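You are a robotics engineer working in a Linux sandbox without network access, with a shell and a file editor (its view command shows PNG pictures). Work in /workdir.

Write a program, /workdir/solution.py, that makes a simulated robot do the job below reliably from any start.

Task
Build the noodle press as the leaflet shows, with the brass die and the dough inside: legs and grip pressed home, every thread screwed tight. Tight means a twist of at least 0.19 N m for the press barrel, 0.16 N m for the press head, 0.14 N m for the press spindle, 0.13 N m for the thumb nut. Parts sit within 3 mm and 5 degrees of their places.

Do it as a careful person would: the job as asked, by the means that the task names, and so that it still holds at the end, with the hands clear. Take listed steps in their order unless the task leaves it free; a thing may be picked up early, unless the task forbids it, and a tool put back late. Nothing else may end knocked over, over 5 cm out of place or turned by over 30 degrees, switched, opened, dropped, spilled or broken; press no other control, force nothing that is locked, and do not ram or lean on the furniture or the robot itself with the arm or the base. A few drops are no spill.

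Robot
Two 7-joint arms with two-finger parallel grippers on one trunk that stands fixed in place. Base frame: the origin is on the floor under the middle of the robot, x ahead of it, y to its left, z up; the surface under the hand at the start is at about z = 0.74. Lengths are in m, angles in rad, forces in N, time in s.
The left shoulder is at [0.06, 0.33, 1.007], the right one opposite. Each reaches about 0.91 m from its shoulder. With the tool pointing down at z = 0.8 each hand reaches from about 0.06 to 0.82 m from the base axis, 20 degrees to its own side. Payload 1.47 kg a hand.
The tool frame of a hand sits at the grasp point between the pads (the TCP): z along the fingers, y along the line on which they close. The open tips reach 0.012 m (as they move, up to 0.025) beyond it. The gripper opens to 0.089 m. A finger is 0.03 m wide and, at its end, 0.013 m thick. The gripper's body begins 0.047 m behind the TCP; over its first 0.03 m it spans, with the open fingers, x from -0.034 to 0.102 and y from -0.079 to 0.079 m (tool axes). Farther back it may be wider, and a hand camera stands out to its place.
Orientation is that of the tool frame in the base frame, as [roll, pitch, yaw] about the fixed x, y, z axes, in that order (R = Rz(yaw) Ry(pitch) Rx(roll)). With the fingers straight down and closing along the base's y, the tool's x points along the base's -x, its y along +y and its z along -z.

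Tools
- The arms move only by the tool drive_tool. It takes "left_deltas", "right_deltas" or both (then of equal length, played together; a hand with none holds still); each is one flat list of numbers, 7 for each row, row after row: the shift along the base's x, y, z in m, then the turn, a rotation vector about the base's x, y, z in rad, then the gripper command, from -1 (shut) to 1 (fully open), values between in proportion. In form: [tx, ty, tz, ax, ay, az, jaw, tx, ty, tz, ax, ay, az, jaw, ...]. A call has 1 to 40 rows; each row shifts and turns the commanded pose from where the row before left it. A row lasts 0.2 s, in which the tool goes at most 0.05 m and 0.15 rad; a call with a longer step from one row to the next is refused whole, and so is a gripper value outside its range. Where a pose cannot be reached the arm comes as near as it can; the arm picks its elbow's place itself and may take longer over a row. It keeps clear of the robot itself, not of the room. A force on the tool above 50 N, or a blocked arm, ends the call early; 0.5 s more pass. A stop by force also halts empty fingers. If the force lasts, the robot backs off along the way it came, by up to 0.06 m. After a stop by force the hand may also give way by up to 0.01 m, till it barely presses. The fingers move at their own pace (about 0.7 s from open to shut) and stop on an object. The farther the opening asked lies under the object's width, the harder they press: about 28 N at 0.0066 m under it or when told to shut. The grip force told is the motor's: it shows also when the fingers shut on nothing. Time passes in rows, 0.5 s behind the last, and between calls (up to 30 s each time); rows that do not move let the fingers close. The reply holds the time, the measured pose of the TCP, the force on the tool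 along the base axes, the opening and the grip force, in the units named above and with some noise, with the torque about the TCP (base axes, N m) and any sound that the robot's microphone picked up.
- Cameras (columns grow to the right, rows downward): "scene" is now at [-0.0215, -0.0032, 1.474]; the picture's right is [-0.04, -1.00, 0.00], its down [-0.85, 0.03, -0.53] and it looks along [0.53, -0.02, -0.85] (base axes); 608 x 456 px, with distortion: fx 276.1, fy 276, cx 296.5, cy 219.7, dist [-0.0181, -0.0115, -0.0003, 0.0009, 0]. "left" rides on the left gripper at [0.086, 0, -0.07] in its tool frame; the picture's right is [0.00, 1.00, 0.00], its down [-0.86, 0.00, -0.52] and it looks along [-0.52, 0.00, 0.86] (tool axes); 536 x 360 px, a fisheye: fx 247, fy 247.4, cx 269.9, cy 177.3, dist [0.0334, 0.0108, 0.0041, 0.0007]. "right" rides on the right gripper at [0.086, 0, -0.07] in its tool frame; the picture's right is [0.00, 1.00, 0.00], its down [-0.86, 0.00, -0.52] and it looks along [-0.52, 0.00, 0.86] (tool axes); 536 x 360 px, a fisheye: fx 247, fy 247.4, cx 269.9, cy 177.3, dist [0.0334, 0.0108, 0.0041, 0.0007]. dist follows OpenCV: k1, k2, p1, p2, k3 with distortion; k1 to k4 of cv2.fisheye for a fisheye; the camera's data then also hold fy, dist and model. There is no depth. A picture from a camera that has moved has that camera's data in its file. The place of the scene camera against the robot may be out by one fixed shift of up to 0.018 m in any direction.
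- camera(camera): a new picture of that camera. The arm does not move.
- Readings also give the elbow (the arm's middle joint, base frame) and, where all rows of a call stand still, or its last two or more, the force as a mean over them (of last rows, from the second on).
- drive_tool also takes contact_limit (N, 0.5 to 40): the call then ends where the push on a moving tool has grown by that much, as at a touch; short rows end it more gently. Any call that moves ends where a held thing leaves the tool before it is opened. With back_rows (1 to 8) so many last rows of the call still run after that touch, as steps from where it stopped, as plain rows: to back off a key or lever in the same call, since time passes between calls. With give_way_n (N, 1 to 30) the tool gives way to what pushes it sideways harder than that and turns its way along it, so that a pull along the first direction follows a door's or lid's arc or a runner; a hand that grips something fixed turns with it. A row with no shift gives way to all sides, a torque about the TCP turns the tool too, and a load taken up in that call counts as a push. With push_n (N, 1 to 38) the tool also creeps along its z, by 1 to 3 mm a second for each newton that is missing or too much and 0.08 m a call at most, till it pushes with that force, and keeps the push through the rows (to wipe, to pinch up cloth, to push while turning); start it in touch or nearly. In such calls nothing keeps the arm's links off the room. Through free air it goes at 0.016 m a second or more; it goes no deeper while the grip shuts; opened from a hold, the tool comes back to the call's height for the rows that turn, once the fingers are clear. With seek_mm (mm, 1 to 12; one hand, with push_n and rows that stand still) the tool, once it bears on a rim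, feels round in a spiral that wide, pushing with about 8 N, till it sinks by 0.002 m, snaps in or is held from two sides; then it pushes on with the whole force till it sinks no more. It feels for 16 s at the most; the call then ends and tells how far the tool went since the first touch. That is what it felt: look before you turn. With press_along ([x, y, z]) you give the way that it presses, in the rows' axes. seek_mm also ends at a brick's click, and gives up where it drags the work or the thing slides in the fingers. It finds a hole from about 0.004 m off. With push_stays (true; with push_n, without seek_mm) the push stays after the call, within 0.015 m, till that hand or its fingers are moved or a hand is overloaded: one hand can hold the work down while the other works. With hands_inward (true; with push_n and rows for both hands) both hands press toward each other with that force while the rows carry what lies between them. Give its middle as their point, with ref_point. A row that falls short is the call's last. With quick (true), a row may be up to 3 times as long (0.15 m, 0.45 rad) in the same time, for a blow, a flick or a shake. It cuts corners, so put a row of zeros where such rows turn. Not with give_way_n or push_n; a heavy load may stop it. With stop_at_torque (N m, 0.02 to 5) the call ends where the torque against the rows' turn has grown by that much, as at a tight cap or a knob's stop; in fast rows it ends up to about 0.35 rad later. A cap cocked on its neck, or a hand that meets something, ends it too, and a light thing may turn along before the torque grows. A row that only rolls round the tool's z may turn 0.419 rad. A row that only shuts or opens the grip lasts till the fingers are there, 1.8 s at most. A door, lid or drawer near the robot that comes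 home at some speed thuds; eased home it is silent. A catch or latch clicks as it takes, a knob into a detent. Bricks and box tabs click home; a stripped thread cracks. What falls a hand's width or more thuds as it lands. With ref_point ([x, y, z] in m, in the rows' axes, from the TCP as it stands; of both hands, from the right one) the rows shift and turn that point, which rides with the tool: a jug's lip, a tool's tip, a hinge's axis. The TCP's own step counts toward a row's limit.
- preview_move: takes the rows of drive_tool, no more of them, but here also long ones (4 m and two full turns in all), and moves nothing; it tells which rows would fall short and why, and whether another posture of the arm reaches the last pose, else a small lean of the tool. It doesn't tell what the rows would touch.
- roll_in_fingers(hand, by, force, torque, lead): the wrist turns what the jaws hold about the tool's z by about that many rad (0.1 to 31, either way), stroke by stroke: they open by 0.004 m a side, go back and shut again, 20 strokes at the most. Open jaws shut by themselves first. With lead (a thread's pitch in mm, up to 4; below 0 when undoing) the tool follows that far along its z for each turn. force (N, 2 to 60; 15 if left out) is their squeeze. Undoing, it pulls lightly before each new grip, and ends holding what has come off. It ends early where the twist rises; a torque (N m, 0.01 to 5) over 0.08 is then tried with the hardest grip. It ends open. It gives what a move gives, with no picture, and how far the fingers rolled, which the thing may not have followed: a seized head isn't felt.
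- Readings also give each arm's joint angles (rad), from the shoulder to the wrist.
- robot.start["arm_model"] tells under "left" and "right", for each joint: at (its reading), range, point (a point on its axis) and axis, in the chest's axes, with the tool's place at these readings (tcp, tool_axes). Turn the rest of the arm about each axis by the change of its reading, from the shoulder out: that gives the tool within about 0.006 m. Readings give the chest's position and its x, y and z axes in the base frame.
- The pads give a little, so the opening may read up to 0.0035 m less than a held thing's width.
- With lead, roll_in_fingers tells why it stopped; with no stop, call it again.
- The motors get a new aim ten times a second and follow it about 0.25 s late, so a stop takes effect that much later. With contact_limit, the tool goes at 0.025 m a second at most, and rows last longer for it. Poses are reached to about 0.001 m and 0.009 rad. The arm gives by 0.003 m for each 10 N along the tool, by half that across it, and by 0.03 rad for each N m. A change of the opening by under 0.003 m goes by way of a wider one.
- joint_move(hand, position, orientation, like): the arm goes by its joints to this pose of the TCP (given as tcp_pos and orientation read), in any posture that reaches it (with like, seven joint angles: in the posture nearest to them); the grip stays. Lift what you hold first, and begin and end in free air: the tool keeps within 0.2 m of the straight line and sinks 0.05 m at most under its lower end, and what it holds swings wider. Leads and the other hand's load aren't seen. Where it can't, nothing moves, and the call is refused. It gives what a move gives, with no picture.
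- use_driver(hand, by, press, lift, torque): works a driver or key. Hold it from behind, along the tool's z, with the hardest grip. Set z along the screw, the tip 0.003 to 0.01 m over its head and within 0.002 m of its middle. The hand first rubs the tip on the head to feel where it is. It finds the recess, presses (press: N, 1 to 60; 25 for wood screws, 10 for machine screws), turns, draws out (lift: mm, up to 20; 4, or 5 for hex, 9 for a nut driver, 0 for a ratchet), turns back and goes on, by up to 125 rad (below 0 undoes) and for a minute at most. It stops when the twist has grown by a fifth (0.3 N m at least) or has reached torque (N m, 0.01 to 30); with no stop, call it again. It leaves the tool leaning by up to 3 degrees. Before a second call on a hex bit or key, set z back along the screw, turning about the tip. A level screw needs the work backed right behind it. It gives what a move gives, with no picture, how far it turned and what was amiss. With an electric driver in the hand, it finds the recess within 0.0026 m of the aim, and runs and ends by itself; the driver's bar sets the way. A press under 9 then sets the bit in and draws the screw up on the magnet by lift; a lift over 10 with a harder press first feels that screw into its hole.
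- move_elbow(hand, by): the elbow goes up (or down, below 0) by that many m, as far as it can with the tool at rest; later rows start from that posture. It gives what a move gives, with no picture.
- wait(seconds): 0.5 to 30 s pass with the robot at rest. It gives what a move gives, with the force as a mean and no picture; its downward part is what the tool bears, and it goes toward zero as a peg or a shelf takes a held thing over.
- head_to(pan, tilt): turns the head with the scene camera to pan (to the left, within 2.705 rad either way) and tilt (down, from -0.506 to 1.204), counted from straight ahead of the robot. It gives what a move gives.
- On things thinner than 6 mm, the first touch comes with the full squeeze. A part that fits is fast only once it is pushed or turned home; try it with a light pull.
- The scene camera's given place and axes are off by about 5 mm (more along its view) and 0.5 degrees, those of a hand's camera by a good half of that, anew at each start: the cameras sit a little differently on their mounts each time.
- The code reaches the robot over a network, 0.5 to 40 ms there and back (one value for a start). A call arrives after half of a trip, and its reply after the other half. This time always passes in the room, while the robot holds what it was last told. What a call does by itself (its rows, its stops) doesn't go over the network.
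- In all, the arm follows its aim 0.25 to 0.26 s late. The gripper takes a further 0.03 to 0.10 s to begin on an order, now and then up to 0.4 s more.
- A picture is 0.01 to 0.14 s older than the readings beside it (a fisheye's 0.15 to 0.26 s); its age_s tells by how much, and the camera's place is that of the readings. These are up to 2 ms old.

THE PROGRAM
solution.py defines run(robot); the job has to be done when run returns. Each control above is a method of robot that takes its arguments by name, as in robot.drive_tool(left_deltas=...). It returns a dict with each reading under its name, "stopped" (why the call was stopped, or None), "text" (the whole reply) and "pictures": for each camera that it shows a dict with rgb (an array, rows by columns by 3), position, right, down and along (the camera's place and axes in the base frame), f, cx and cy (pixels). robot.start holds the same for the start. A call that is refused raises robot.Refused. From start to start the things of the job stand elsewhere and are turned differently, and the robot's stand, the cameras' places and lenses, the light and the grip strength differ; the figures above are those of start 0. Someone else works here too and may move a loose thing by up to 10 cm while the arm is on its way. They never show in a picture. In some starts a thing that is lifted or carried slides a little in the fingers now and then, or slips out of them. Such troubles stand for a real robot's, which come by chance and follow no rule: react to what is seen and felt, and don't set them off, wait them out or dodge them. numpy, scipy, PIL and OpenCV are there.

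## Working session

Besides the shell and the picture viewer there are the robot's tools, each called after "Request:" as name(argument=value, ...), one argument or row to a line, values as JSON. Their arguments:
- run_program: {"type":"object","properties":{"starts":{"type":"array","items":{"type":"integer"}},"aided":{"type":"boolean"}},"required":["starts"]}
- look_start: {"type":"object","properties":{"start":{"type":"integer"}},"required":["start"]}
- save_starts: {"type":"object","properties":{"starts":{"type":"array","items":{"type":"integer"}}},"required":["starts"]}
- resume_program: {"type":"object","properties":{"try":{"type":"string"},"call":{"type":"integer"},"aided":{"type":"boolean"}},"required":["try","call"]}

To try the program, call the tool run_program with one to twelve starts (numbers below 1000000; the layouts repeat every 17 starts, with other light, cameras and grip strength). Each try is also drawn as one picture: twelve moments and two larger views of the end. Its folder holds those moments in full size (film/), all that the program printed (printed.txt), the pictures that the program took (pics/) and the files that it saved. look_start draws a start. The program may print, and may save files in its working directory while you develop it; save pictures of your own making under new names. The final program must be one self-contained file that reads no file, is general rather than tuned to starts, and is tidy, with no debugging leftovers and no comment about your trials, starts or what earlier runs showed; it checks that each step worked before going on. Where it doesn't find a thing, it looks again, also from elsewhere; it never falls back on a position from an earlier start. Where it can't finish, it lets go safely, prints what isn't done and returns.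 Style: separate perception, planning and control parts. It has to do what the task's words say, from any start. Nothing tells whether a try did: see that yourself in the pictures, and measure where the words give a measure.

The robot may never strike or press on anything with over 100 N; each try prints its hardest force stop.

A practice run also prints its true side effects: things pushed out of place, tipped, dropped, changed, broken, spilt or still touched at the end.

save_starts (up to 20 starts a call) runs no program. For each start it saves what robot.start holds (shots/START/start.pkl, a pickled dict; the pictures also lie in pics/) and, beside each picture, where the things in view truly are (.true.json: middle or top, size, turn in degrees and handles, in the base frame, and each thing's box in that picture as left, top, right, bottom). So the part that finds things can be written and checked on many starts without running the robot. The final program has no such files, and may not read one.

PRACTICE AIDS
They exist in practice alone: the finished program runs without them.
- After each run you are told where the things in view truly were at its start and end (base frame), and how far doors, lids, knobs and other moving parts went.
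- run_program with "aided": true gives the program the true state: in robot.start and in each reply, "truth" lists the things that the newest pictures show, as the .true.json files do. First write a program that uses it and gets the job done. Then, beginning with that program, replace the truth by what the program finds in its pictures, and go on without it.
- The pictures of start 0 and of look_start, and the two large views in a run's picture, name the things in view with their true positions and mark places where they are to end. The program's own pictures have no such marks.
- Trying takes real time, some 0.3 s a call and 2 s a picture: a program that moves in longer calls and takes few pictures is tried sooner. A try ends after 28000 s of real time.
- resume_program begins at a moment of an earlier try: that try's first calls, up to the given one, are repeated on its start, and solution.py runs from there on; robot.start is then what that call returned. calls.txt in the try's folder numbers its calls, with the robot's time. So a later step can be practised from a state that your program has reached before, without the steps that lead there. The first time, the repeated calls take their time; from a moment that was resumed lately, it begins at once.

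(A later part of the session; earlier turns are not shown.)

```bash
cd /workdir; cat src/32_search.py src/34_world.py
```

```text
def orientations(shape, tilts, step=0.35):
    """The orientations at these tilts that look different from one another."""
    spins = np.arange(0, shape.period - 0.01, step * 0.75) if shape.period > 2 else [0.0]
    for tilt in tilts:
        count = max(1, round(2 * math.pi * math.sin(tilt) / step))
        for bearing in np.arange(count) * 2 * math.pi / count:
            for spin in spins:
                yield yaw_turn(bearing) @ turn([0, tilt, 0]) @ yaw_turn(spin)


def depth_picture(view, body):
    """How far from the camera the body is at each pixel; infinite beside it."""
    points = body.points()
    pixels = np.round(view.project(points)).astype(int)
    distances = np.linalg.norm(points - view.camera.p, axis=1)
    inside = ((pixels >= 0) & (pixels < view.size)).all(1)
    depth = np.full(view.size[::-1], np.inf, np.float32)
    if inside.any():
        np.minimum.at(depth, (pixels[inside, 1], pixels[inside, 0]), distances[inside])
        gaps = math.ceil(1.2 * body.shape.spacing * view.focal[0] / distances[inside].min())
        depth = cv2.dilate(cv2.erode(depth, np.ones((2 * gaps + 3,) * 2)), np.ones((2 * gaps + 1,) * 2))
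    return depth


def gap_between(body, other):
    if np.linalg.norm(other.middle - body.middle) > 0.25:
        return 1.0
    return cKDTree(other.points()).query(body.points())[0].min() - other.shape.spacing / 2


class Patch:
    """What one view shows round a spot, on a square grid across the line of sight."""

    def __init__(self, view, evidence, depth, shape, spot, reach):
        self.shape, self.spot, self.cell = shape, spot, max(1.25 * shape.spacing, 2 * MM)
        self.distance = np.linalg.norm(spot - view.camera.p)
        self.axes = swing(UP, (spot - view.camera.p) / self.distance)
        self.half = math.ceil(1.1 * np.linalg.norm(shape.surface() - shape.middle, axis=1).max() / self.cell) + 3
        self.reach = math.ceil(reach / self.cell)
        line = np.arange(-self.half - self.reach, self.half + self.reach + 1) * self.cell
        pixels = view.project(spot + line[:, None, None] * self.axes[:, 0] + line[:, None] * self.axes[:, 1])
        in_front = cv2.remap(depth, pixels.astype(np.float32), None, cv2.INTER_NEAREST) < self.distance - 0.01
        self.evidence = view.sample(evidence, pixels, cv2.BORDER_CONSTANT) * ~in_front
        self.shown = float(np.mean(self.evidence != 0))

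    def template(self, R):
        """Positive over the part's silhouette and negative in a band round it."""
        local = (self.shape.coloured() - self.shape.middle) @ (R.T @ self.axes)
        cells = np.round(local[:, :2] / (self.cell * (1 + local[:, 2:] / self.distance))).astype(int) + self.half
        inside = np.zeros((2 * self.half + 1,) * 2, np.uint8)
        inside[tuple(np.clip(cells, 0, 2 * self.half).T)] = 1
        inside = cv2.morphologyEx(inside, cv2.MORPH_CLOSE, np.ones((3, 3)))
        band = cv2.dilate(inside, np.ones((5, 5))) - inside
        return (inside / inside.sum() - band / max(1, band.sum())).astype(np.float32)

    def contrast(self, R, middles):
        """How well the part's colour fills its silhouette and stops at it, with its middle at these places."""
        scores = cv2.matchTemplate(self.evidence, self.template(R), cv2.TM_CCORR)
        local = (middles - self.spot).astype(np.float32) @ self.axes.astype(np.float32)
        cells = local[..., 1::-1] / (self.cell * (1 + local[..., 2:] / self.distance)) + self.reach
        return View.sample(scores, cells, cv2.BORDER_CONSTANT)


class Search:
    """Looks for parts in some views, in what the bodies known so far leave unexplained."""

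    CELL = 0.005
    LEVELS = np.arange(0.008, 0.11, 0.01)

    def __init__(self, views, board, clutter, known, near=None):
        self.views, self.board, self.clutter, self.near, self.known = views, board, clutter, near, []
        self.depths = [np.full(view.size[::-1], np.inf, np.float32) for view in views]
        self.taken = [{} for _ in views]
        self._evidence, self._votes = {}, {}
        for body in known:
            self.explain(body)

    def ground(self):
        """A grid on the table round the board, or round the place that the search is near."""
        low, high = np.array([-0.235, -0.5]), np.array([0.33, 0.5])
        if self.near is not None:
            centre = np.clip(self.board.pose.local(self.near)[:2], low, high)
            low, high = np.maximum(low, centre - 0.16), np.minimum(high, centre + 0.16)
        return self.board.pose.apply(level_grid(low, high, self.CELL, 0.0))

    def free(self):
        return cKDTree(self.clutter[:, :2]).query(self.ground[..., :2])[0] > 0.008

    def sight_lines(self):
        """For each view, the pixels and the distances of the levels over the grid."""
        points = (self.ground + self.LEVELS[:, None, None, None] * UP).reshape(-1, *self.ground.shape[1:])
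        return [(view.project(points).astype(np.float32),
                 np.linalg.norm(points - view.camera.p, axis=-1).astype(np.float32)) for view in self.views]

    def explain(self, body):
        self.known.append(body)
        for view, depth, taken in zip(self.views, self.depths, self.taken):
            own = depth_picture(view, body)
            np.minimum(depth, own, out=depth)
            for colour in lookalikes(body.shape.colour):
                taken[colour] = np.isfinite(own) | taken.get(colour, False)
        self._evidence, self._votes = {}, {}

    def evidence(self, colour):
        """For each view, from -0.5 to 0.5 how each pixel speaks for the colour; 0 where it tells nothing."""
        if colour not in self._evidence:
            self._evidence[colour] = [
                ((view.chance(colour) - 0.5) * view.open_pixels * np.logical_not(taken.get(colour, False)))
                .astype(np.float32) for view, taken in zip(self.views, self.taken)]
        return self._evidence[colour]

    def spots(self, shape, count):
        """Places over which most views agree on the part's colour, in a blob of about its size."""
        if shape.colour not in self._votes:
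            total = weight = 0.0
            for evidence, depth, (pixels, distance) in zip(self.evidence(shape.colour), self.depths, self.sight_lines):
                said = View.sample(evidence, pixels, cv2.BORDER_CONSTANT)
                counts = (said != 0) & (cv2.remap(depth, pixels, None, cv2.INTER_NEAREST) > distance - 0.01)
                counts = counts * (0.3 / np.maximum(distance, 0.2)) ** 2
                total, weight = total + counts * (said + 0.5), weight + counts
            self._votes[shape.colour] = (total / (weight + 0.3)).reshape(len(self.LEVELS), *self.free.shape) ** 2
        plan = self._votes[shape.colour][self.LEVELS < shape.height + 0.035].max(0) * self.free
        blur = 0.22 * (shape.high - shape.low)[:2].min() / self.CELL + 0.4
        blobs = ndimage.gaussian_filter(plan, blur) - 0.7 * ndimage.gaussian_filter(plan, 2 * blur)
        peaks = np.argwhere((blobs == ndimage.maximum_filter(blobs, 5)) & (blobs > 0.03))
        return [self.ground[i, j] for i, j in sorted(peaks, key=lambda peak: -blobs[tuple(peak)])[:count]]

    def nearest_views(self, point, count=6):
        """The numbers of the nearest views that show a point."""
        numbers = [i for i, view in enumerate(self.views) if view.sees(point[None])[0]]
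        return sorted(numbers, key=lambda i: np.linalg.norm(self.views[i].camera.p - point))[:count]

    def patches(self, shape, spot, reach):
        return [Patch(self.views[i], self.evidence(shape.colour)[i], self.depths[i], shape, spot, reach)
                for i in self.nearest_views(spot)]

    def floors(self, places, margin):
        """The lowest and the highest floor within the margin of these places."""
        low, high = np.full((2, len(places)), TABLE)
        for body in [self.board] + self.known:
            local = body.pose.local(places)
            if body.shape is BASE:
                beyond, levels = np.hypot(local[:, 0], local[:, 1]) - BASE.high[0], (0.008, 0.008)
            elif body.shape in (BOARD, RACK):
                beyond = (np.abs(local[:, :2]) - body.shape.high[:2]).max(1)
                levels = (RACK_HOLES if body.shape is RACK else BOARD.height, body.shape.height)
            else:
                continue
            low[beyond < -margin], high[beyond < margin] = body.pose.p[2] + np.array(levels)
        return np.array([low, high])

    def guess(self, shape, spot, span, turns, steps=()):
        """Score and body of the pose near a spot, resting on one of the floors, whose silhouettes fit best.

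        The best of the given orientations is then varied by those steps.
        """
        patches = self.patches(shape, spot, span + 0.015)
        if not patches:
            return 0.0, None
        places = spot * [1, 1, 0] + level_grid((-span, -span), (span, span), patches[0].cell, 0.0).reshape(-1, 3)
        places = places + self.floors(places, 0.025 if steps else 0.004)[..., None] * UP

        def best_place(R):
            middles = places - ((shape.surface() - shape.middle) @ R[2]).min() * UP
            scores = sum(patch.contrast(R, middles) for patch in patches) / (len(patches) + 0.1)
            index = np.unravel_index(scores.argmax(), scores.shape)
            return scores[index], Pose(middles[index] - R @ shape.middle, R)

        score, pose = max(map(best_place, turns), key=lambda pair: pair[0])
        for step in steps if score > 0.15 else ():
            axes = [[math.cos(a), math.sin(a), 0] for a in THIRDS] + [UP] * (shape.period > 2)
            tries = [best_place(turn(sign * step * np.array(axis)) @ pose.R) for axis in axes for sign in (-1, 1)]
            score, pose = max(tries + [(score, pose)], key=lambda pair: pair[0])
        return score, Body(shape, pose)

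    def rate(self, body):
        """How well colour and edges together bear a body out, 0 to 1."""
        patches = self.patches(body.shape, body.middle, body.shape.spacing)
        contrast = sum(patch.contrast(body.pose.R, body.middle[None, None])[0, 0] for patch in patches)
        return (contrast / (sum(patch.shown for patch in patches) + 0.1) + body.support) / 2

    def sharpen(self, body, tie):
        """Fits a body to the edges; gives its rating and itself."""
        body.covers = [other for other in self.known if np.linalg.norm(other.middle - body.middle) < 0.16]
        views = [self.views[i] for i in self.nearest_views(body.middle)]
        refine([([body], views, tie)], reaches=(2.5, 2, 1.5, 1.5, 1, 0.8), coarse=2)
        return self.rate(body), body

    def propped(self, body):
        """Whether the board's edge or another thing could hold the body at a slant."""
        points = body.points()
        beyond = (np.abs(self.board.pose.local(points)[:, :2]) - BOARD.high[:2]).max(1)
        return beyond.min() < 0 < beyond.max() or any(gap_between(body, other) < 0.004 for other in self.known)

    def settle(self, body):
        """The body upright, unless the pictures clearly show it otherwise."""
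        shape = body.shape
        span = 0.006 + 0.15 * (shape.high - shape.low).max()
        _, upright = self.guess(shape, body.middle, span, [swing(body.pose.axis, UP) @ body.pose.R])
        options = [self.sharpen(upright or body, STANDING)]
        if shape is BASE:       # its sockets show only by their edges, not in its silhouette
            views = [self.views[i] for i in self.nearest_views(body.middle, 4)]
            sockets = Body(SOCKETS, options[0][1].pose)
            sockets = best_fit(sockets, spun(sockets.pose, BASE.period, 30), views, TURNING, (2.5, 2, 1.5, 1))
            return self.sharpen(Body(BASE, Pose(options[0][1].pose.p, yaw_turn(sockets.pose.yaw))), STANDING)[1]
        if body.pose.tilt > 1.2 or self.propped(body):
            _, varied = self.guess(shape, body.middle, span, [body.pose.R], (0.25, 0.15, 0.1))
            reversed_ = Body(shape, body.pose.turned(turn(math.pi * unit(np.cross(UP, body.pose.axis))), body.middle))
            for option in [body, varied or body] + [reversed_] * (body.pose.tilt > 1.2):
                rating, option = self.sharpen(Body(shape, option.pose), FREE)
                options += [(rating - 0.025, option)] * (option.pose.tilt > 0.1)
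        return max(options, key=lambda pair: pair[0])[1]

    def clashes(self, body):
        points = body.points()
        return any(other.shape is not RACK and np.linalg.norm(other.middle - body.middle) < 0.15 and
                   cKDTree(other.points()).query(points, distance_upper_bound=0.003)[0].clip(0, 1).mean() < 0.7
                   for other in self.known)

    def candidates(self, shape, tilts, count):
        span = 0.008 + 0.2 * (shape.high - shape.low)[:2].max() + 0.35 * shape.height * math.sin(max(tilts))
        height = 0.01 + shape.middle[2] * math.cos(np.mean(tilts))
        turns, steps = list(orientations(shape, tilts)), (0.2, 0.12) * (max(tilts) > 0)
        guesses = [self.guess(shape, spot + height * UP, span, turns, steps) for spot in self.spots(shape, count)]
        guesses.sort(key=lambda pair: -pair[0])
        return [self.sharpen(body, FREE if steps else STANDING)
                for score, body in guesses[:2 + LOOSE_PARTS.count(shape)] if score > 0.15]

    def find(self, shapes):
        """Bodies for as many of these shapes as can be told; the surest are settled first."""
        missing, found = list(shapes), []
        least = 0.45 if self.near is None else 0.4
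        for tilts, needed in (((0.0,), 0.6), ((0.0, 0.35), 0.58), ((0.0, 0.4, 0.8, 1.2, math.pi / 2), least)):
            candidates = [pair for shape in dict.fromkeys(missing)
                          for pair in self.candidates(shape, tilts, 3 + sum(
                              other.colour in lookalikes(shape.colour) for other in missing))]
            for _, body in sorted(candidates, key=lambda pair: -pair[0]):
                if body.shape in missing and not self.clashes(body) and self.rate(body) > needed:
                    body = self.settle(body)
                    body.sure = body.pose.tilt < 0.02 and self.rate(body) > 0.54
                    missing.remove(body.shape)
                    found.append(body)
                    self.explain(body)
        return found

IN_PLACE = stiffness([0.00015, 0.00015, 0.004], [0.02, 0.02, 0.1])
ON_PARENT = stiffness([0.0007, 0.0007, 1e-5], [1e-4, 1e-4, 0.05])
PROPPED = stiffness([0.005, 0.005, 1e-4], [0.02, 0.02, 0.02])
LOOSELY_FITTED = (DISH, DIE, DOUGH, PISTON, CRANK, GRIP)      # these do not tell where the press stands
CRANK_DROOP = 0.17      # until the nut is on, the crank hangs askew on its square


class Trouble(Exception):
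    """Something did not go as planned."""


class World:
    """What is known of the table and the things on it."""

    def __init__(self, views):
        """Reads a survey of the table."""
        for mount in {view.mount for view in views}:
            mount.balance([view for view in views if view.mount is mount])
        self.board = find_board(views)
        self.rack = self.board and find_rack(views, self.board)
        if not self.rack:
            raise Trouble("the board with its rack is not to be seen")
        self.clutter = find_clutter(views, self.board)
        self.press, self.loose = [], []
        self.press = self.search(views).find([BASE])
        if not self.press:
            raise Trouble("the base is not to be seen")
        self.press[0].pose = Pose([*self.press[0].pose.p[:2], self.board.top[2]], yaw_turn(self.press[0].pose.yaw))
        self.calibrate(views, (3, 3, 2, 1.5, 1, 1))
        self.loose = self.search(views).find(self.missing())

    @property
    def bodies(self):
        return [self.rack] + self.press + self.loose

    def fitted(self, shape):
        return next(body for body in self.press if body.shape is shape)

    def loose_parts(self, shape):
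        return [body for body in self.loose if body.shape is shape]

    def missing(self):
        shapes = list(LOOSE_PARTS)
        for body in self.press + self.loose:
            shapes.remove(body.shape)
        return shapes

    def on_board(self, points, margin=0.0):
        return (np.abs(self.board.pose.local(points)[..., :2]) < BOARD.high[:2] - margin).all(-1)

    def search(self, views, without=(), near=None):
        return Search(views, self.board, self.clutter, [body for body in self.bodies if body not in without], near)

    def cover(self, bodies, extra=()):
        """Tells these bodies what may hide them."""
        for body in bodies:
            body.covers = [other for other in self.bodies + list(extra)
                           if other is not body and np.linalg.norm(other.middle - body.middle) < 0.25]

    def calibrate(self, views, reaches=(2.5, 2, 1.5, 1, 1, 0.8, 0.8)):
        """Fits the cameras' mounts together with the places of the things that stand upright."""
        mounts = list(dict.fromkeys(view.mount for view in views))
        standing = [body for body in self.bodies if body.pose.tilt < 0.02]
        self.cover(standing)
        refine([([body], views, STANDING) for body in [self.board] + standing], reaches, mounts)

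    def confirm(self, body, views):
        """Whether a loose part still lies about where it was; its pose is measured anew."""
        search, standing = self.search(views, [body]), body.pose.tilt < 0.02
        starts = [Body(body.shape, body.pose), standing and search.guess(body.shape, body.middle, 0.01, [body.pose.R])[1]]
        rating, seen = max((search.sharpen(start, STANDING if standing else PROPPED) for start in starts if start),
                           key=lambda pair: pair[0] + pair[1].support)
        there = rating > 0.33 and seen.support > 0.42 and np.linalg.norm(seen.middle - body.middle) < 0.012
        if there:
            body.pose, body.support = seen.pose, seen.support
        return there

    def revise(self, views):
        """After a new survey: finds the press, and the loose parts that are no longer where they were."""
        if not self.locate_press(views):
            self.find_press(views)
        self.loose = [body for body in self.loose if body.sure and self.confirm(body, views)]
        self.loose += self.search(views).find(self.missing())

    def find_near(self, shape, views, place):
        """Looks for a part in close views of a place, and for those of its neighbours that have gone from theirs."""
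        gone = [body for body in self.loose
                if np.linalg.norm(body.middle - place) < 0.1 and not (body.sure and self.confirm(body, views))]
        found = self.search(views, gone, place).find([shape] + [body.shape for body in gone])
        shapes = [body.shape for body in found]
        for body in gone:
            body.sure = False
            if body.shape in shapes:
                shapes.remove(body.shape)
                self.loose.remove(body)
        for body in found:
            body.sure = np.linalg.norm(body.middle - place) < 0.1
        self.loose += found
        return shape in shapes

    def locate_press(self, views, held=()):
        """Measures where the press stands; false, with nothing changed, if it is not about where it was."""
        frame = [body for body in self.press if body.shape not in LOOSELY_FITTED]
        copies = [Body(body.shape, body.pose) for body in frame]
        self.cover(frame, held)
        for copy, body in zip(copies, frame):
            copy.covers = body.covers
        refine([(copies, views, STANDING)], (2.5, 2, 1.5, 1, 1, 0.8))
        frame[0].support = sum(copy.support * copy.shown for copy in copies) / sum(copy.shown + 1 for copy in copies)
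        there = frame[0].support > 0.4 and np.linalg.norm(copies[0].pose.p - frame[0].pose.p) < 0.005
        if there:
            self.move_press(copies[0].pose)
        return there

    def move_press(self, pose):
        old = self.press[0].pose
        change = Pose([*pose.p[:2], old.p[2]], yaw_turn(pose.yaw)) @ Pose(old.p, yaw_turn(old.yaw)).inverse()
        for body in self.press:
            body.pose = change @ body.pose

    def find_press(self, views):
        """Looks for the base anew; of its three like turns, takes the one at which the parts on it show."""
        old = self.press[0].pose
        found = self.search(views, self.press + self.loose).find([BASE])
        if not found:
            raise Trouble("the base is not to be seen")
        yaw = old.yaw + wrap(found[0].pose.yaw - old.yaw, BASE.period)
        options = []
        for third in THIRDS:
            self.move_press(Pose([*found[0].pose.p[:2], old.p[2]], yaw_turn(yaw + third)))
            self.locate_press(views)
            self.cover(self.press)
            refine([(self.press, views, STANDING)], (0.8,))
            options.append((sum(body.support for body in self.press) + 0.2 * (third == 0), self.press[0].pose))
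        self.move_press(max(options, key=lambda option: option[0])[1])

    def seat_of(self, step, views=(), held=()):
        """The pose at which a step's part is to end, measured on its parent in these views."""
        parent = Body(step.parent, self.fitted(step.parent).pose)
        if views:
            self.cover([self.fitted(step.parent)], held)
            parent.covers = self.fitted(step.parent).covers
            refine([([parent], views, ON_PARENT)], (1.5, 1, 0.8))
        return parent.pose @ step.seat

    def measure_turn(self, body, views, offsets):
        """Measures how a part of the press is turned about its axis, starting from these offsets."""
        self.cover([body])
        seen = best_fit(body, [body.pose @ Pose(R=yaw_turn(offset)) for offset in offsets], views, TURNING)
        body.pose = Pose(body.pose.p, yaw_turn(seen.pose.yaw))

    def measure_fitted(self, body, step, views):
        """The part as the views show it at or over its seat."""
        self.cover([body])
        start = body.pose @ Pose(R=turn([0, CRANK_DROOP * (body.shape is CRANK), 0]))
        heights = np.arange(0, min(step.entry, 0.02) + 0.003, 0.005)
        tries = [Body(body.shape, start.raised(height), body.covers) for height in heights]
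        for attempt in tries:
            refine([([attempt], views, FREE if body.shape is DISH else IN_PLACE)], (3, 2, 1.5, 1, 1, 0.8))
        tries[0].support += 0.04
        return max(tries, key=lambda attempt: attempt.support)


def measure_grip(body, grip, view, keen):
    """How a part sits in the fingers, whose pads leave it free only in their plane.

    One view tells this less well than the grasp did, so only a clear slide counts; with keen, half as much does.
    """
    tool, play = view.tool, 0.06 if body.shape is DISH else 0.01
    tie, reaches = stiffness([0.001, 0.0005, 0.002], [play, 0.04, play], tool.R), (4, 3, 2, 1.5, 1, 0.8)

    def slid(across, along, angle):
        return tool @ grip.turned(turn([0, angle, 0]), np.array([0, 0, 0.015])).shifted([across, 0, along])

    seen = best_fit(body, [tool @ grip], [view], tie, reaches)
    if seen.support < 0.55:
        starts = itertools.starmap(slid, itertools.product((-0.004, 0, 0.004), (0, 0.005, 0.01), (-0.2, 0, 0.2)))
        other = best_fit(body, starts, [view], tie, reaches)
        seen = other if other.support > seen.support + 0.08 else seen
    measured = tool.inverse() @ seen.pose
    changes = np.r_[(measured.p - grip.p) / [0.0036, 0.0025, 0.003], rotvec(measured.R @ grip.R.T) / 0.125]
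    return measured if np.abs(changes).max() > (0.5 if keen else 1) and seen.support > 0.35 else grip
```

```bash
cd /workdir; cat src/40_plan.py src/42_grasp.py
```

```text
# ======================================================================================
# PLANNING
# ======================================================================================

DOWN = np.diag([-1.0, 1.0, -1.0])      # fingers down, closing along y, the camera on the robot's side


def pointing_down(yaw):
    """The tool's orientation with the fingers down and the camera looking toward that bearing."""
    return yaw_turn(yaw) @ DOWN


class Kinematics:
    """An arm's joints. Postures are sought with the elbow up, in line with the hand, so it stays off the walls."""

    def __init__(self, start, hand):
        model = start["arm_model"][hand]
        self.zero, self.limits = np.array(model["at"]), np.array(model["range"])
        self.points, self.axes = np.array(model["point"]), unit(model["axis"])
        self.tool = Pose(model["tcp"], Rotation.from_matrix(np.array(model["tool_axes"]).T).as_matrix())
        self.chest = Pose(start["chest position"], np.array(start["chest axes"]).T)
        self.shoulder = self.chest.apply(self.points[0])

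    def forward(self, angles):
        """The tool's pose, and each joint's place and axis."""
        R, p = self.chest.R, self.chest.p
        points, axes = np.empty((7, 3)), np.empty((7, 3))
        for i in range(7):
            points[i], axes[i] = R @ self.points[i] + p, R @ self.axes[i]
            R = R @ turn(self.axes[i] * (angles[i] - self.zero[i]))
            p = points[i] - R @ self.points[i]
        return Pose(p, R) @ self.tool, points, axes

    def _first_guess(self, pose):
        wrist = pose.apply([0, 0, -0.2]) - self.shoulder
        bearing = math.atan2(wrist[1], wrist[0]) * np.sign(self.axes[0][2])
        stretch = np.clip((np.hypot(*wrist[:2]) - 0.25) / 0.45, 0, 1)
        angles = np.array([bearing, 1.3 * stretch - 0.4, 0, 2.7 - 1.6 * stretch, 0, 0.8 + 0.4 * stretch, 0])
        tool, _, axes = self.forward(angles)
        angles[6] = rotvec(swing(pose.axis, tool.axis) @ pose.R @ tool.R.T) @ axes[6]
        return angles

    def solve(self, pose, near=None):
        """The joint angles for a pose, or None where it is out of easy reach.

        With near, the posture follows on from that one, so the wrist does not unwind on the way.
        """
        angles = self._first_guess(pose) if near is None else np.array(near, float)
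        free = [0, 1, 3, 4, 5, 6]
        for _ in range(40):
            tool, points, axes = self.forward(angles)
            error = np.r_[pose.p - tool.p, 0.3 * cv2.Rodrigues(pose.R @ tool.R.T)[0].ravel()]
            if np.abs(error).max() < 2e-4:
                break
            jacobian = np.r_[np.cross(axes, tool.p - points).T, 0.3 * axes.T][:, free]
            step = jacobian.T @ np.linalg.solve(jacobian @ jacobian.T + 2e-4 * np.eye(6), error)
            angles[free] += step / max(1, np.abs(step).max() / 0.5)
        else:
            return None
        if near is None:
            angles[6] = wrap(angles[6])
        margins = np.array([0.1, 0.1, 0.1, 0.01, 0.1, 0.1, 0.12])
        within = (angles > self.limits[:, 0] + margins).all() and (angles < self.limits[:, 1] - margins).all()
        return angles if within and angles[3] > 0.75 else None


@functools.lru_cache(64)
def hand_boxes(opening):
    """Boxes round the whole hand with its camera, in the tool frame."""
    return finger_boxes(opening) + [(np.array([0.03, -0.025, -0.14]), np.array([0.104, 0.025, -0.048])),
                                    (np.array([-0.05, -0.05, -0.29]), np.array([0.05, 0.05, -0.16]))]


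def box_distance(points, low, high):
    return np.linalg.norm(np.maximum(np.maximum(low - points, points - high), 0), axis=1)


class Space:
    """The free room that one arm has among the things, the other arm and the walls."""

    LINK_RADIUS = 0.065
    MAST_ROOM, SHOULDER_ROOM = 0.135, 0.22      # round the head's mast and the other arm's shoulder

    def __init__(self, world, arm, other, other_angles, without):
        self.world, self.kinematics = world, arm.kinematics
        tool, joints, _ = other.kinematics.forward(other_angles)
        self.other_hand = tool.p
        self.posts = [(np.zeros(2), self.MAST_ROOM), (joints[0, :2], self.SHOULDER_ROOM)]
        chain = [joints[0] - 0.25 * UP, joints[1], joints[3], joints[5], joints[6], tool.apply([0.03, 0, -0.05])]
        spine = np.vstack([np.linspace(a, b, 10) for a, b in zip(chain, chain[1:])])
        shell = (spine[:, None] + 0.075 * np.vstack([np.eye(3), -np.eye(3)])).reshape(-1, 3)
        corners = world.board.pose.apply(box_corners(BOARD.low, BOARD.high - 1.5 * MM * UP)[[4, 5, 7, 6, 4]])
        rim = np.vstack([np.linspace(a, b, 200) for a, b in zip(corners, corners[1:])])
        self.cloud = np.vstack([world.clutter, shell, rim] +
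                               [body.points() for body in world.bodies if body is not without])
        self.tree = cKDTree(self.cloud)
        self._nearby = {}

    def nearby(self, point):
        """The points of the things that a hand with its middle at about this point may come close to."""
        cell = tuple(np.round(point / 0.04))
        if cell not in self._nearby:
            self._nearby[cell] = self.cloud[np.linalg.norm(self.cloud - 0.04 * np.array(cell), axis=1) < 0.26]
        return self._nearby[cell]

    def height(self, points):
        """The least height of these points over the board or the table."""
        return (points[:, 2] - TABLE - BOARD.height * self.world.on_board(points, -0.003)).min()

    def hand_height(self, tool, opening):
        return self.height(tool.apply(np.vstack([box_corners(*box) for box in hand_boxes(opening)])))

    def hand_gap(self, tool, opening, cloud=None):
        """The hand's distance from the things, told up to 0.05 m."""
        local = tool.local(self.nearby(tool.apply([0.02, 0, -0.13])) if cloud is None else cloud)
        local = local[((local > [-0.1, -0.13, -0.34]) & (local < [0.155, 0.13, 0.075])).all(1)]
        return min(box_distance(local, *box).min(initial=0.05) for box in hand_boxes(opening))

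    def spine(self, angles):
        """Points along the forearm and the wrist."""
        _, joints, _ = self.kinematics.forward(angles)
        return np.vstack([np.linspace(joints[3], joints[5], 8), np.linspace(joints[5], joints[6], 3)])

    def arm_gap(self, angles):
        """The distance of forearm and wrist from the things and from the walls beside and behind the table."""
        spine = self.spine(angles)
        walls = (np.array([0.42, 0.66]) - self.world.board.pose.local(spine)[:, :2]).min()
        return min(self.tree.query(spine, distance_upper_bound=0.2)[0].min(), walls) - self.LINK_RADIUS

    def trunk_gap(self, angles):
        """How far forearm and wrist stay outside the room that the robot keeps free round itself."""
        spine = self.spine(angles)[:, :2]
        return min(np.linalg.norm(spine - place, axis=1).min() - radius for place, radius in self.posts)

    def gap(self, tool, angles, opening, load=None):
        """The least distance of arm, hand and load (points in the tool frame) from anything."""
        gap = min(self.hand_gap(tool, opening), self.hand_height(tool, opening), self.arm_gap(angles))
        if load is None:
            return gap
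        points = tool.apply(load)
        return min(gap, self.height(points), self.tree.query(points, distance_upper_bound=0.05)[0].min())



class Pinch:
    """How the fingers take a part, in mm.

    width: the part's width there. tips: the point between the fingertips, from the upright line about which the grasp
    may be spun. face: the heights between which the pads can bear. room: what the open fingers leave on each side.
    roll: a sideways lean of the hand, for a slanted wall.
    """

    def __init__(self, width, tips, face, room=8, roll=0.0, spins=24, about=(0, 0)):
        self.width, self.tips, self.face = width * MM, np.array(tips, float) * MM, np.array(face, float) * MM
        self.room, self.roll, self.about = room * MM, roll, np.r_[about, 0] * MM
        self.spins = np.arange(spins) * 2 * math.pi / spins


# The first pinch of a part is the one by which it is fitted; the others only get it out of a tight corner.
PINCHES = {
    LEG: [Pinch(17, (0, 0, 26), (30, 68), 9)],
    DISH: [Pinch(4.5, (0, 42.2, 10), (10, 25), 7.5, roll=-0.43)],
    COLLAR: [Pinch(53.4, (0, 0, 9.3), (8, 17), 7)],
    DIE: [Pinch(46.6, (0, 0, 11), (8, 18), 7)],
    BARREL: [Pinch(53.6, (0, 0, 42), (35, 74), 7)],
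    DOUGH: [Pinch(38.4, (0, 0, 28), (14, 37))],
    PISTON: [Pinch(15.8, (0, 0, 18), (14, 28))],
    HEAD: [Pinch(31.8, (0, 0, 19), (18, 35))],
    SPINDLE: [Pinch(28, (0, 0, 52), (56.5, 70.5), 9)],
    CRANK: [Pinch(21.8, (6, 0, 2), (0, 11), 7, spins=2), Pinch(11.4, (0, 0, 2), (0, 11), 7, spins=2, about=(32, 0)),
            Pinch(7.8, (0, 0, 13), (12, 26), 7, spins=8, about=(CRANK_ARM, 0))],
    NUT: [Pinch(25, (0, 0, 5), (3.5, 16), 7)],
    GRIP: [Pinch(21.8, (0, 0, 10), (14, 30), 7)],
}
FITTING_TURN = {COLLAR: COLLAR.period, CRANK: SPINDLE.period}      # the turns after which these fit their seats again
SLENDER = (LEG, SPINDLE)        # these stand poorly on the board, and their long shanks leave room for a leaning hand
LEAST_ROOM = 3.5 * MM


class Grasp:
    """The tool's pose in a part's frame: spun about the part's axis and leaning about the line on which it closes.

    depth and aside shift it along the tool's z and x.
    """

    def __init__(self, shape, pinch, spin=0.0, flip=0, lean=0.0, depth=0.0, aside=0.0, room=None):
        self.shape, self.width, self.spin, self.lean = shape, pinch.width, spin, lean
        self.kind = pinch, flip, lean, depth, aside
        self.opening = pinch.width + 2 * (room or pinch.room)
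        R = turn([pinch.roll, lean, 0]) @ yaw_turn(math.pi * flip) @ DOWN
        pivot = np.r_[pinch.tips[:2], pinch.face.mean()] if lean else pinch.tips
        self.tip = tip_reach(pinch.width)
        unspun = Pose(pivot + R @ [aside, 0, depth - self.tip], R)
        self.tool = Pose(pinch.about, yaw_turn(spin)) @ unspun
        face = unspun.local(pinch.tips * [1, 1, 0] + np.arange(*pinch.face, MM)[:, None] * UP)
        self.hold = MM * np.count_nonzero((np.abs(face[:, 0]) < 0.015) & (face[:, 2] < self.tip))

    def standoff(self):
        """How far back the hand stands when its fingertips are clear of the part."""
        return 0.015 + self.tip - self.tool.local(self.shape.surface())[:, 2].min()

    @property
    def loosened(self):
        """The opening at which the part is let go."""
        return self.width + 0.008


class Move:
    """A planned carry: an arm takes a body with a grasp and brings it to a target pose."""

    def __init__(self, cost, arm, body, grasp, target):
        self.cost, self.arm, self.body, self.grasp, self.target = cost, arm, body, grasp, target
        self.final = False      # whether the target is the body's place in the press


def backed(tool, distance):
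    return tool.shifted(-distance * tool.axis)


def cheapest(moves):
    return min((move for move in moves if move), key=lambda move: move.cost, default=None)


def both_ways(*degrees):
    return [sign * math.radians(angle) for angle in degrees for sign in (-1, 1)]


def resting(shape, spot, R):
    """The pose at which a part so turned lies with its middle over a spot and its lowest point on it."""
    return Pose(spot - R @ shape.middle * [1, 1, 0] - (shape.surface() @ R[2]).min() * UP, R)


class Planner:
    """Chooses hands, grasps and ways."""

    LEANS = both_ways(15, 30, 45, 60)
    STEEPEST = 1.08     # the tool's greatest angle from straight down
    HOVER = 0.02        # a carried part is looked at so far over its seat's entry
    ALL_TURNS = np.arange(24) * math.pi / 12

    def __init__(self, world, arms):
        self.world, self.arms = world, arms
        self.failures = []      # tool poses at which a grasp went wrong
        self.shortfalls = []    # (kinematics, tool pose) where an arm stopped short

    def space(self, arm, without=None, other_parked=True):
        other = next(other for other in self.arms if other is not arm)
        return Space(self.world, arm, other, other.parked_angles if other_parked else other.angles, without)

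    def stance_cost(self, space, poses, opening, least_gap):
        """The cost of coming to the first of these tool poses from the others; None where the arm cannot."""
        apart = np.linalg.norm((poses[0].p - space.other_hand)[:2])
        barred = any(kinematics is space.kinematics and np.linalg.norm(tool.p - pose.p) < 0.04 and tool.axis @ pose.axis > 0.95
                     for (kinematics, tool), pose in itertools.product(self.shortfalls, poses))
        angles = space.kinematics.solve(poses[0]) if apart > 0.2 and not barred else None
        gap = -1.0 if angles is None else min(space.hand_gap(pose, opening) for pose in poses)
        if gap < least_gap:
            return None
        postures = [angles] + [space.kinematics.solve(pose, angles) for pose in poses[1:]]
        if any(posture is None or space.arm_gap(posture) < 0.01 for posture in postures):
            return None
        trunk = min(map(space.trunk_gap, postures))
        if trunk < 0:
            return None
        elbow = max(0.0, 1.4 - min(posture[3] for posture in postures)) + 3 * max(0.0, angles[3] - 2.75)
        wrist = sum(0.05 * angles[[4, 6]] ** 2 + 0.01 * angles[[4, 6]] ** 4) + math.acos(min(1.0, -poses[0].axis[2]))
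        failed = sum(np.linalg.norm(tool.p - poses[0].p) < 0.02 and np.linalg.norm(rotvec(tool.R.T @ poses[0].R)) < 0.6
                     for tool in self.failures)
        crowding = 3 * (1 - min(gap, 0.012) / 0.012) ** 2 + 3 * max(0.0, 0.3 - apart) + 30 * max(0.0, 0.04 - trunk)
        return crowding + elbow + wrist + 2 * failed

    def deepest(self, space, body, own, pinch, spin, flip, lean, aside, room):
        """The grasp of this kind that goes deepest with the fingers clear of everything, or None."""
        for depth in np.arange(10, -7, -2) * MM if lean else np.arange(0, -9, -2) * MM:
            grasp = Grasp(body.shape, pinch, spin, flip, lean, depth, aside, room)
            tool = body.pose @ grasp.tool
            if -tool.axis[2] < math.cos(self.STEEPEST) or abs(tool.R[2, 1]) > 0.4 + abs(pinch.roll):
                return None
            if (grasp.hold >= 0.004 and min(space.hand_height(tool, grasp.width), space.hand_height(tool, grasp.opening)) > MM
                    and space.hand_gap(tool, grasp.opening) > 0.002
                    and not (lean and space.hand_gap(tool, grasp.opening, own) < MM)):
                return grasp
        return None

    def picks(self, space, body, leans, cramped=False):
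        """The best grasps, with their costs, by which an arm can take a body up."""
        if np.linalg.norm((body.middle - space.kinematics.shoulder)[:2]) > 0.75 + 0.15 * any(leans):
            return []
        uphill = body.pose.R[2, :2] if body.pose.tilt > 0.02 and body.shape.period < 2 else (1, 0)
        asides, rooms = ((0.0, -0.007, 0.007), (None, LEAST_ROOM)) if cramped else ((0.0,), (None,))
        own, picks = body.points(), []
        for pinch in PINCHES[body.shape][:None if cramped else 1]:
            for spin, flip, lean, aside, room in itertools.product(
                    pinch.spins + math.atan2(uphill[1], uphill[0]), range(1 + bool(pinch.roll)), leans, asides, rooms):
                grasp = self.deepest(space, body, own, pinch, spin, flip, lean, aside, room)
                if grasp:
                    tool = body.pose @ grasp.tool
                    cost = self.stance_cost(space, [tool, backed(tool, grasp.standoff), tool.raised(0.03)],
                                            grasp.opening, 0.002)
                    if cost is not None:
                        firmness = min(grasp.hold, 0.012) + min(grasp.kind[3], 0) / 2 - abs(aside) / 3
                        picks.append((cost + 0.5 * abs(lean) + 0.8 * bool(room) - 100 * firmness, grasp))
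        return sorted(picks, key=lambda pick: pick[0])[:16]

    def carries(self, arm, body, seats, picks, hover, turns, may_drop=0.0):
        """For each seat, the cheapest move of a body there by one of these picks.

        A seat is a pose, and turns are the angles about the upright by which the body may arrive turned from it.
        """
        space = self.space(arm, body)
        for seat in seats:
            costs, moves = {}, []
            for (cost, grasp), angle in itertools.product(picks, turns):
                angle -= grasp.spin * (len(turns) > 4 and seat.tilt < 0.02 and not body.shape.period > 2)
                target = seat.turned(yaw_turn(angle), seat.apply(body.shape.middle) if may_drop else seat.p)
                tool = target @ grasp.tool
                key = grasp.kind, tuple(np.round(tool.R, 2).ravel()), tuple(np.round(tool.p, 3))
                if key not in costs:
                    drop = max(0.0, MM - space.hand_height(tool, grasp.loosened))
                    tool = tool.raised(drop)
                    fits = -tool.axis[2] > math.cos(self.STEEPEST) and drop <= may_drop
                    costs[key] = drop, self.stance_cost(space, [tool, tool.raised(hover), backed(tool, grasp.standoff)],
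                                                        grasp.loosened, 0.0005) if fits else None
                drop, arrival = costs[key]
                if arrival is not None:
                    outward = target.apply(body.shape.middle)[0] - seat.p[0]
                    moves.append(Move(cost + arrival + 200 * drop + 20 * outward * (not may_drop), arm, body, grasp,
                                      target.raised(drop)))
            yield cheapest(moves)

    def to_press(self, body, step, leans=(0.0,)):
        """A move straight to the step's seat, or None."""
        seat = self.world.seat_of(step).raised(step.rest)
        turns = np.arange(0, 6.28, FITTING_TURN[body.shape]) if body.shape in FITTING_TURN else self.ALL_TURNS
        move = cheapest(next(self.carries(arm, body, [seat], self.picks(self.space(arm, body), body, leans),
                                          step.entry - step.rest + self.HOVER, turns)) for arm in self.arms)
        if move:
            move.final = True
        return move

    def free_spots(self, body, near):
        """Places on the board with room round them, the nearest to a place first."""
        reach = np.linalg.norm((body.shape.surface() - body.shape.middle)[:, :2 + (body.pose.tilt > 0.8)], axis=1).max()
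        spots = self.world.board.pose.apply(level_grid((-0.12, -0.36), (0.13, 0.37), 0.02, BOARD.height).reshape(-1, 3))
        others = np.vstack([other.points() for other in self.world.bodies if other is not body])
        room = cKDTree(others[:, :2]).query(spots[:, :2])[0] - reach
        order = np.argsort(np.linalg.norm(spots - near, axis=1) + 4 * np.maximum(0, 0.06 - room))
        chosen = []
        for spot in spots[order[room[order] > 0.015]]:
            if all(np.linalg.norm(spot - other) > 0.05 for other in chosen):
                chosen.append(spot)
        return chosen[:12]

    def to_board(self, body, R, leans, cramped, onward):
        """A move that sets a body, so turned, on a free spot from which an onward move can be found; or None."""
        seats = [resting(body.shape, spot, R) for spot in self.free_spots(body, self.world.press[0].pose.p)]
        options = [self.carries(arm, body, seats, self.picks(self.space(arm, body), body, leans, cramped),
                                self.HOVER, self.ALL_TURNS[::2], 0.012) for arm in self.arms]
        start = body.pose
        moves = [(move.cost + 0.08 * rank, move) for rank, move in enumerate(map(cheapest, zip(*options))) if move]
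        for _, move in sorted(moves, key=lambda pair: pair[0]):
            body.pose = move.target.raised(self.world.board.top[2] - move.target.apply(body.shape.surface())[:, 2].min())
            try:
                if onward():
                    return move
            finally:
                body.pose = start
        return None

    def next_move(self, bodies, step):
        """The move that brings one of these like parts to the step's seat, or a stage nearer to it; or None."""
        def direct(body):
            return self.to_press(body, step) or body.shape in SLENDER and self.to_press(body, step, self.LEANS)

        def stood_up(body, leans, cramped=False):
            return self.to_board(body, np.eye(3), leans, cramped, lambda: self.to_press(body, step))

        def moved_lying(body):
            return body.pose.tilt > 0.8 and self.to_board(
                body, swing(body.pose.axis, unit(body.pose.axis * [1, 1, 0])) @ body.pose.R, both_ways(75, 90), True,
                lambda: direct(body) or stood_up(body, self.LEANS))

        stages = (lambda body: self.to_press(body, step), direct,
                  lambda body: body.pose.tilt < 0.02 and stood_up(body, [0.0]),
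                  lambda body: stood_up(body, [0.0] + self.LEANS),
                  lambda body: body.pose.tilt < 1.3 and stood_up(body, [0.0] + self.LEANS[:6], True), moved_lying)
        return next(filter(None, (stage(body) for stage in stages for body in bodies)), None)

    def spot_for_load(self, arm):
        """A pose on the board at which an arm can put down what it holds, or None."""
        space, shape = self.space(arm), arm.load.shape
        for spot in self.free_spots(arm.load, arm.pose.p):
            options = []
            for yaw, tilt in itertools.product(self.ALL_TURNS[::2], {0.0, 1.2 * (shape is LEG)}):
                target = resting(shape, spot, yaw_turn(yaw) @ turn(tilt * arm.grip.R[1]))
                tool = arm.tool_for(target)
                drop = max(0.0, MM - space.hand_height(tool, arm.opening))
                cost = self.stance_cost(space, [tool.raised(drop), tool.raised(drop + 0.04)], arm.opening + 0.008, 0.003)
                if cost is not None:
                    options.append((cost + 200 * drop, target.raised(drop)))
            if options:
                return min(options, key=lambda option: option[0])[1]
        return None

    def regrasp(self, body):
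        """A move that only takes hold of a body, along its axis."""
        return cheapest(Move(cost, arm, body, grasp, body.pose) for arm in self.arms
                        for cost, grasp in self.picks(self.space(arm, body), body, (0.0,)))

    # Ways through the free room

    def column(self, space, pose, angles, opening, load):
        """Stations (pose, angles, gap) from a pose upward, drawn toward the shoulder where the arm would not reach."""
        stations = [(pose, angles, space.gap(pose, angles, opening, load))]
        while pose.p[2] < 1.17:
            inward = unit((space.kinematics.shoulder - pose.p) * [1, 1, 0])
            for pull in np.arange(0, 0.06, 0.008):
                higher = pose.shifted(0.025 * UP + pull * inward)
                posture = space.kinematics.solve(higher, angles)
                if posture is not None:
                    break
            else:
                break
            pose, angles, gap = higher, posture, space.gap(higher, posture, opening, load)
            if gap < min(0.003, stations[-1][2] - MM):
                break
            stations.append((pose, angles, gap))
        return stations

    @staticmethod
    def sweep(kinematics, start, end):
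        """Poses and angles along the straight line between two postures."""
        count = math.ceil((np.abs(end - start) / [0.035, 0.04, 0.1, 0.05, 0.1, 0.07, 0.17]).max()) + 1
        return [(kinematics.forward(angles)[0], angles) for angles in np.linspace(start, end, count + 1)]

    def route(self, arm, goal, opening):
        """Three lists of stations that lead to a pose: up, across (the ends of straight joint moves), and down."""
        space, kinematics = self.space(arm, other_parked=False), arm.kinematics
        load = arm.load and arm.grip.apply(arm.load.shape.surface()[::7])
        end = kinematics.solve(goal)
        if end is None:
            raise Trouble("a pose is out of reach")
        start = kinematics.solve(arm.pose, arm.angles)
        rise = self.column(space, arm.pose, arm.angles if start is None else start, arm.opening, load)
        fall = self.column(space, goal, end, opening, load)
        wanted, options = 0.02 if arm.load else 0.03, []

        def rate(ups, across, downs):
            gap = min(across[0][2], across[-1][2])
            for (_, a, _), (_, b, _) in zip(across, across[1:]):
                for pose, angles in self.sweep(kinematics, a, b):
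                    if gap > 0.003:
                        gap = min(gap, space.gap(pose, angles, arm.opening, load))
            options.append((gap, (ups, across, downs)))
            return gap

        for level in np.arange(max(rise[0][0].p[2], fall[0][0].p[2]) + MM, 1.22, 0.025):
            ups, downs = ([station for station in column if station[0].p[2] < level] for column in (rise, fall))
            if rate(ups[1:], [ups[-1], downs[-1]], downs[-2::-1]) >= wanted:
                return options[-1][1]
        folded = (rise[-1][1] + fall[-1][1]) / 2
        folded[1:6] = [-0.3, 0, 1.83, 0, 1.61]
        rate(rise[1:], [rise[-1], (kinematics.forward(folded)[0], folded, 1.0), fall[-1]], fall[-2::-1])
        gap, way = max(options, key=lambda option: option[0])
        if gap < 0.005:
            raise Trouble("there is no free way")
        return way

    def clear_above(self, arm, pose, opening, wanted=0.02):
        """The lowest reachable pose over this one with that much room round the hand, or None."""
        space = self.space(arm)
        inward = unit((arm.kinematics.shoulder - pose.p) * [1, 1, 0])
        for height, pull in itertools.product(np.arange(0, 0.3, 0.02), np.arange(0, 0.1, 0.02)):
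            shifted = pose.shifted(height * UP + pull * inward)
            angles = arm.kinematics.solve(shifted)
            if angles is not None and space.gap(shifted, angles, opening) >= wanted:
                return shifted
        return None

    def nearest_arm(self, place):
        return min(self.arms, key=lambda arm: np.linalg.norm(arm.kinematics.shoulder - place))

    def lookouts(self, arm, place, opening):
        """Up to three poses from which an arm's camera sees a place closely from different sides."""
        bearing = math.atan2(*(place - arm.kinematics.shoulder)[1::-1])
        poses = [self.clear_above(arm, Pose(place + yaw_turn(yaw) @ [-0.025, 0, 0.085], pointing_down(yaw)), opening)
                 for yaw in bearing + math.pi + np.array([-2.1, 0, 2.1])]
        return [pose for pose in poses if pose]
```

```bash
cd /workdir; cat src/50_arm.py
```

```text
# ======================================================================================
# CONTROL
# ======================================================================================

WIDEST = 0.089
LOAD_GONE = "left the tool"     # the words by which a reply tells of a slip


class Refusal(Trouble):
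    """The robot refused a call, and nothing moved."""


class Slip(Trouble):
    """A part has left the fingers."""

    def __init__(self, name, place):
        super().__init__(f"the {name} slipped out of the fingers")
        self.place = place


class Lost(Trouble):
    """A part cannot be found any more."""


def still(rows):
    return [np.zeros(6)] * rows


def creep(shift, step):
    """Rows of at most that length along a straight line."""
    count = max(1, math.ceil(np.linalg.norm(shift) / step))
    return [np.r_[np.asarray(shift) / count, 0, 0, 0]] * count


class Link:
    """The robot, with its newest readings."""

    def __init__(self, robot):
        self.robot, self.readings = robot, robot.start

    def call(self, control, **arguments):
        try:
            reply = getattr(self.robot, control)(**arguments)
        except self.robot.Refused as refusal:
            raise Refusal(f"{control} was refused: {refusal}") from refusal
        if "time" in reply:
            self.readings = reply
        return reply


class Arm:
    """One arm with its gripper and camera."""

    def __init__(self, link, hand):
        self.link, self.hand = link, hand
        self.kinematics = Kinematics(link.robot.start, hand)
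        self.mount = Mount()
        self.aim = self.pose           # the commanded pose, as far as it is known
        self.asked = self.opening      # the opening that the fingers were last told
        self.load = None               # the body in the fingers
        self.grip = None               # its pose in the tool frame
        self.snapped = False           # whether a snap was heard since the load was taken
        self.grasp = None              # the grasp by which it was taken
        self.side = 1 if hand == "left" else -1
        self.parking = Pose([0.33, 0.38 * self.side, 1.12], pointing_down(math.pi))
        self.parked_angles = self.kinematics.solve(self.parking)

    def read(self, name):
        return np.array(self.link.readings[f"{self.hand}_{name}"], float)

    @property
    def pose(self):
        return Pose(self.read("tcp_pos"), Rotation.from_euler("xyz", self.read("orientation")).as_matrix())

    @property
    def opening(self):
        return float(self.read("opening"))

    @property
    def angles(self):
        return self.read("joint angles")

    @property
    def parked(self):
        return np.linalg.norm(self.pose.p - self.parking.p) < 0.03

    @property
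    def load_pose(self):
        return self.pose @ self.grip

    def tool_for(self, pose):
        """The tool's pose at which the load has this one."""
        return pose @ self.grip.inverse()

    def act(self, control, **arguments):
        """Makes a call that moves this arm; gives the reason of a stop, or None."""
        reply = self.link.call(control, **arguments)
        self.aim = self.pose
        self.snapped |= "snap" in reply["text"].partition("heard:")[2].partition("\n")[0]
        if self.load and (LOAD_GONE in (reply["stopped"] or "") or self.opening < self.grasp.width - 0.006):
            name, self.load = self.load.shape.name, None
            raise Slip(name, self.load_pose.p)
        return reply["stopped"]

    def drive(self, steps, **options):
        """Plays rows of (shift, turn); gives the reason of a stop, or None."""
        jaw = float(np.clip(2 * self.asked / WIDEST - 1, -1, 1))
        for first in range(0, len(steps), 40):
            rows = [float(value) for step in steps[first:first + 40] for value in (*step, jaw)]
            stopped = self.act("drive_tool", **{f"{self.hand}_deltas": rows}, **options)
            if stopped:
                return stopped
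        return None

    def steps_through(self, poses, speed=1.0):
        """Rows along straight legs through these poses, starting and ending gently."""
        poses = [self.aim] + list(poses)
        shifts = [b.p - a.p for a, b in zip(poses, poses[1:])]
        turns = [rotvec(b.R @ a.R.T) for a, b in zip(poses, poses[1:])]
        marks = np.r_[0, np.cumsum([max(np.linalg.norm(s) / 0.047, np.linalg.norm(t) / 0.14, 1e-6) / speed
                                    for s, t in zip(shifts, turns)])]
        ramp = int(np.clip(math.ceil(2.2 * math.sqrt(marks[-1] * speed)), 1, 4))
        pace = np.convolve(np.ones(math.ceil(marks[-1])), np.hanning(ramp + 2)[1:-1])
        steps, last = [], poses[0]
        for mark in np.cumsum(pace) / pace.sum() * marks[-1]:
            leg = min(np.searchsorted(marks, mark, "right"), len(shifts)) - 1
            share = (mark - marks[leg]) / (marks[leg + 1] - marks[leg])
            pose = Pose(poses[leg].p + share * shifts[leg], turn(share * turns[leg]) @ poses[leg].R)
            steps.append(np.r_[pose.p - last.p, rotvec(pose.R @ last.R.T)])
            last = pose
        return steps

    def glide(self, *poses, speed=1.0, rest=1):
        """Moves through these poses in free air."""
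        stopped = self.drive(self.steps_through(poses, speed) + still(rest))
        if stopped and LOAD_GONE in stopped:        # a slip that is known already may be told once more
            stopped = self.drive(self.steps_through(poses, speed) + still(rest))
        if stopped:
            raise Trouble(f"the {self.hand} arm met something: {stopped}")
        # Each move ends a little off its aim, by chance; only a larger miss is a lasting one.
        miss = self.pose.p - poses[-1].p
        if np.linalg.norm(miss) < 0.002:
            self.aim = self.pose.shifted(-miss / 2)

    def swing_to(self, pose, angles):
        """Goes to a pose by the joints, which also puts the elbow back up."""
        stopped = self.act("joint_move", hand=self.hand, position=pose.p.tolist(), like=angles.tolist(),
                           orientation=Rotation.from_matrix(pose.R).as_euler("xyz").tolist())
        if stopped:
            raise Trouble(f"the {self.hand} arm met something: {stopped}")

    def roll(self, angle, pitch, torque):
        """Turns the load about the tool's axis, stroke by stroke; gives the angle rolled and whether it is tight."""
        stopped = self.act("roll_in_fingers", hand=self.hand, by=angle, force=20, torque=torque,
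                           lead=math.copysign(pitch, angle))
        self.asked = self.opening if angle > 0 else 0.0
        if stopped and "twist" not in stopped and angle > 0:
            raise Trouble(f"the turning was stopped: {stopped}")
        rolled = re.search(r"fingers rolled: (\S+)", self.link.readings["text"])
        return abs(float(rolled.group(1))) if rolled else 0.0, bool(stopped)

    def set_opening(self, width):
        self.asked = float(np.clip(width, 0, WIDEST))
        self.drive(still(1))

    def look(self):
        picture = self.link.call("camera", camera=self.hand)["pictures"][self.hand]
        return View(picture, self.pose, self.opening, self.mount)
```

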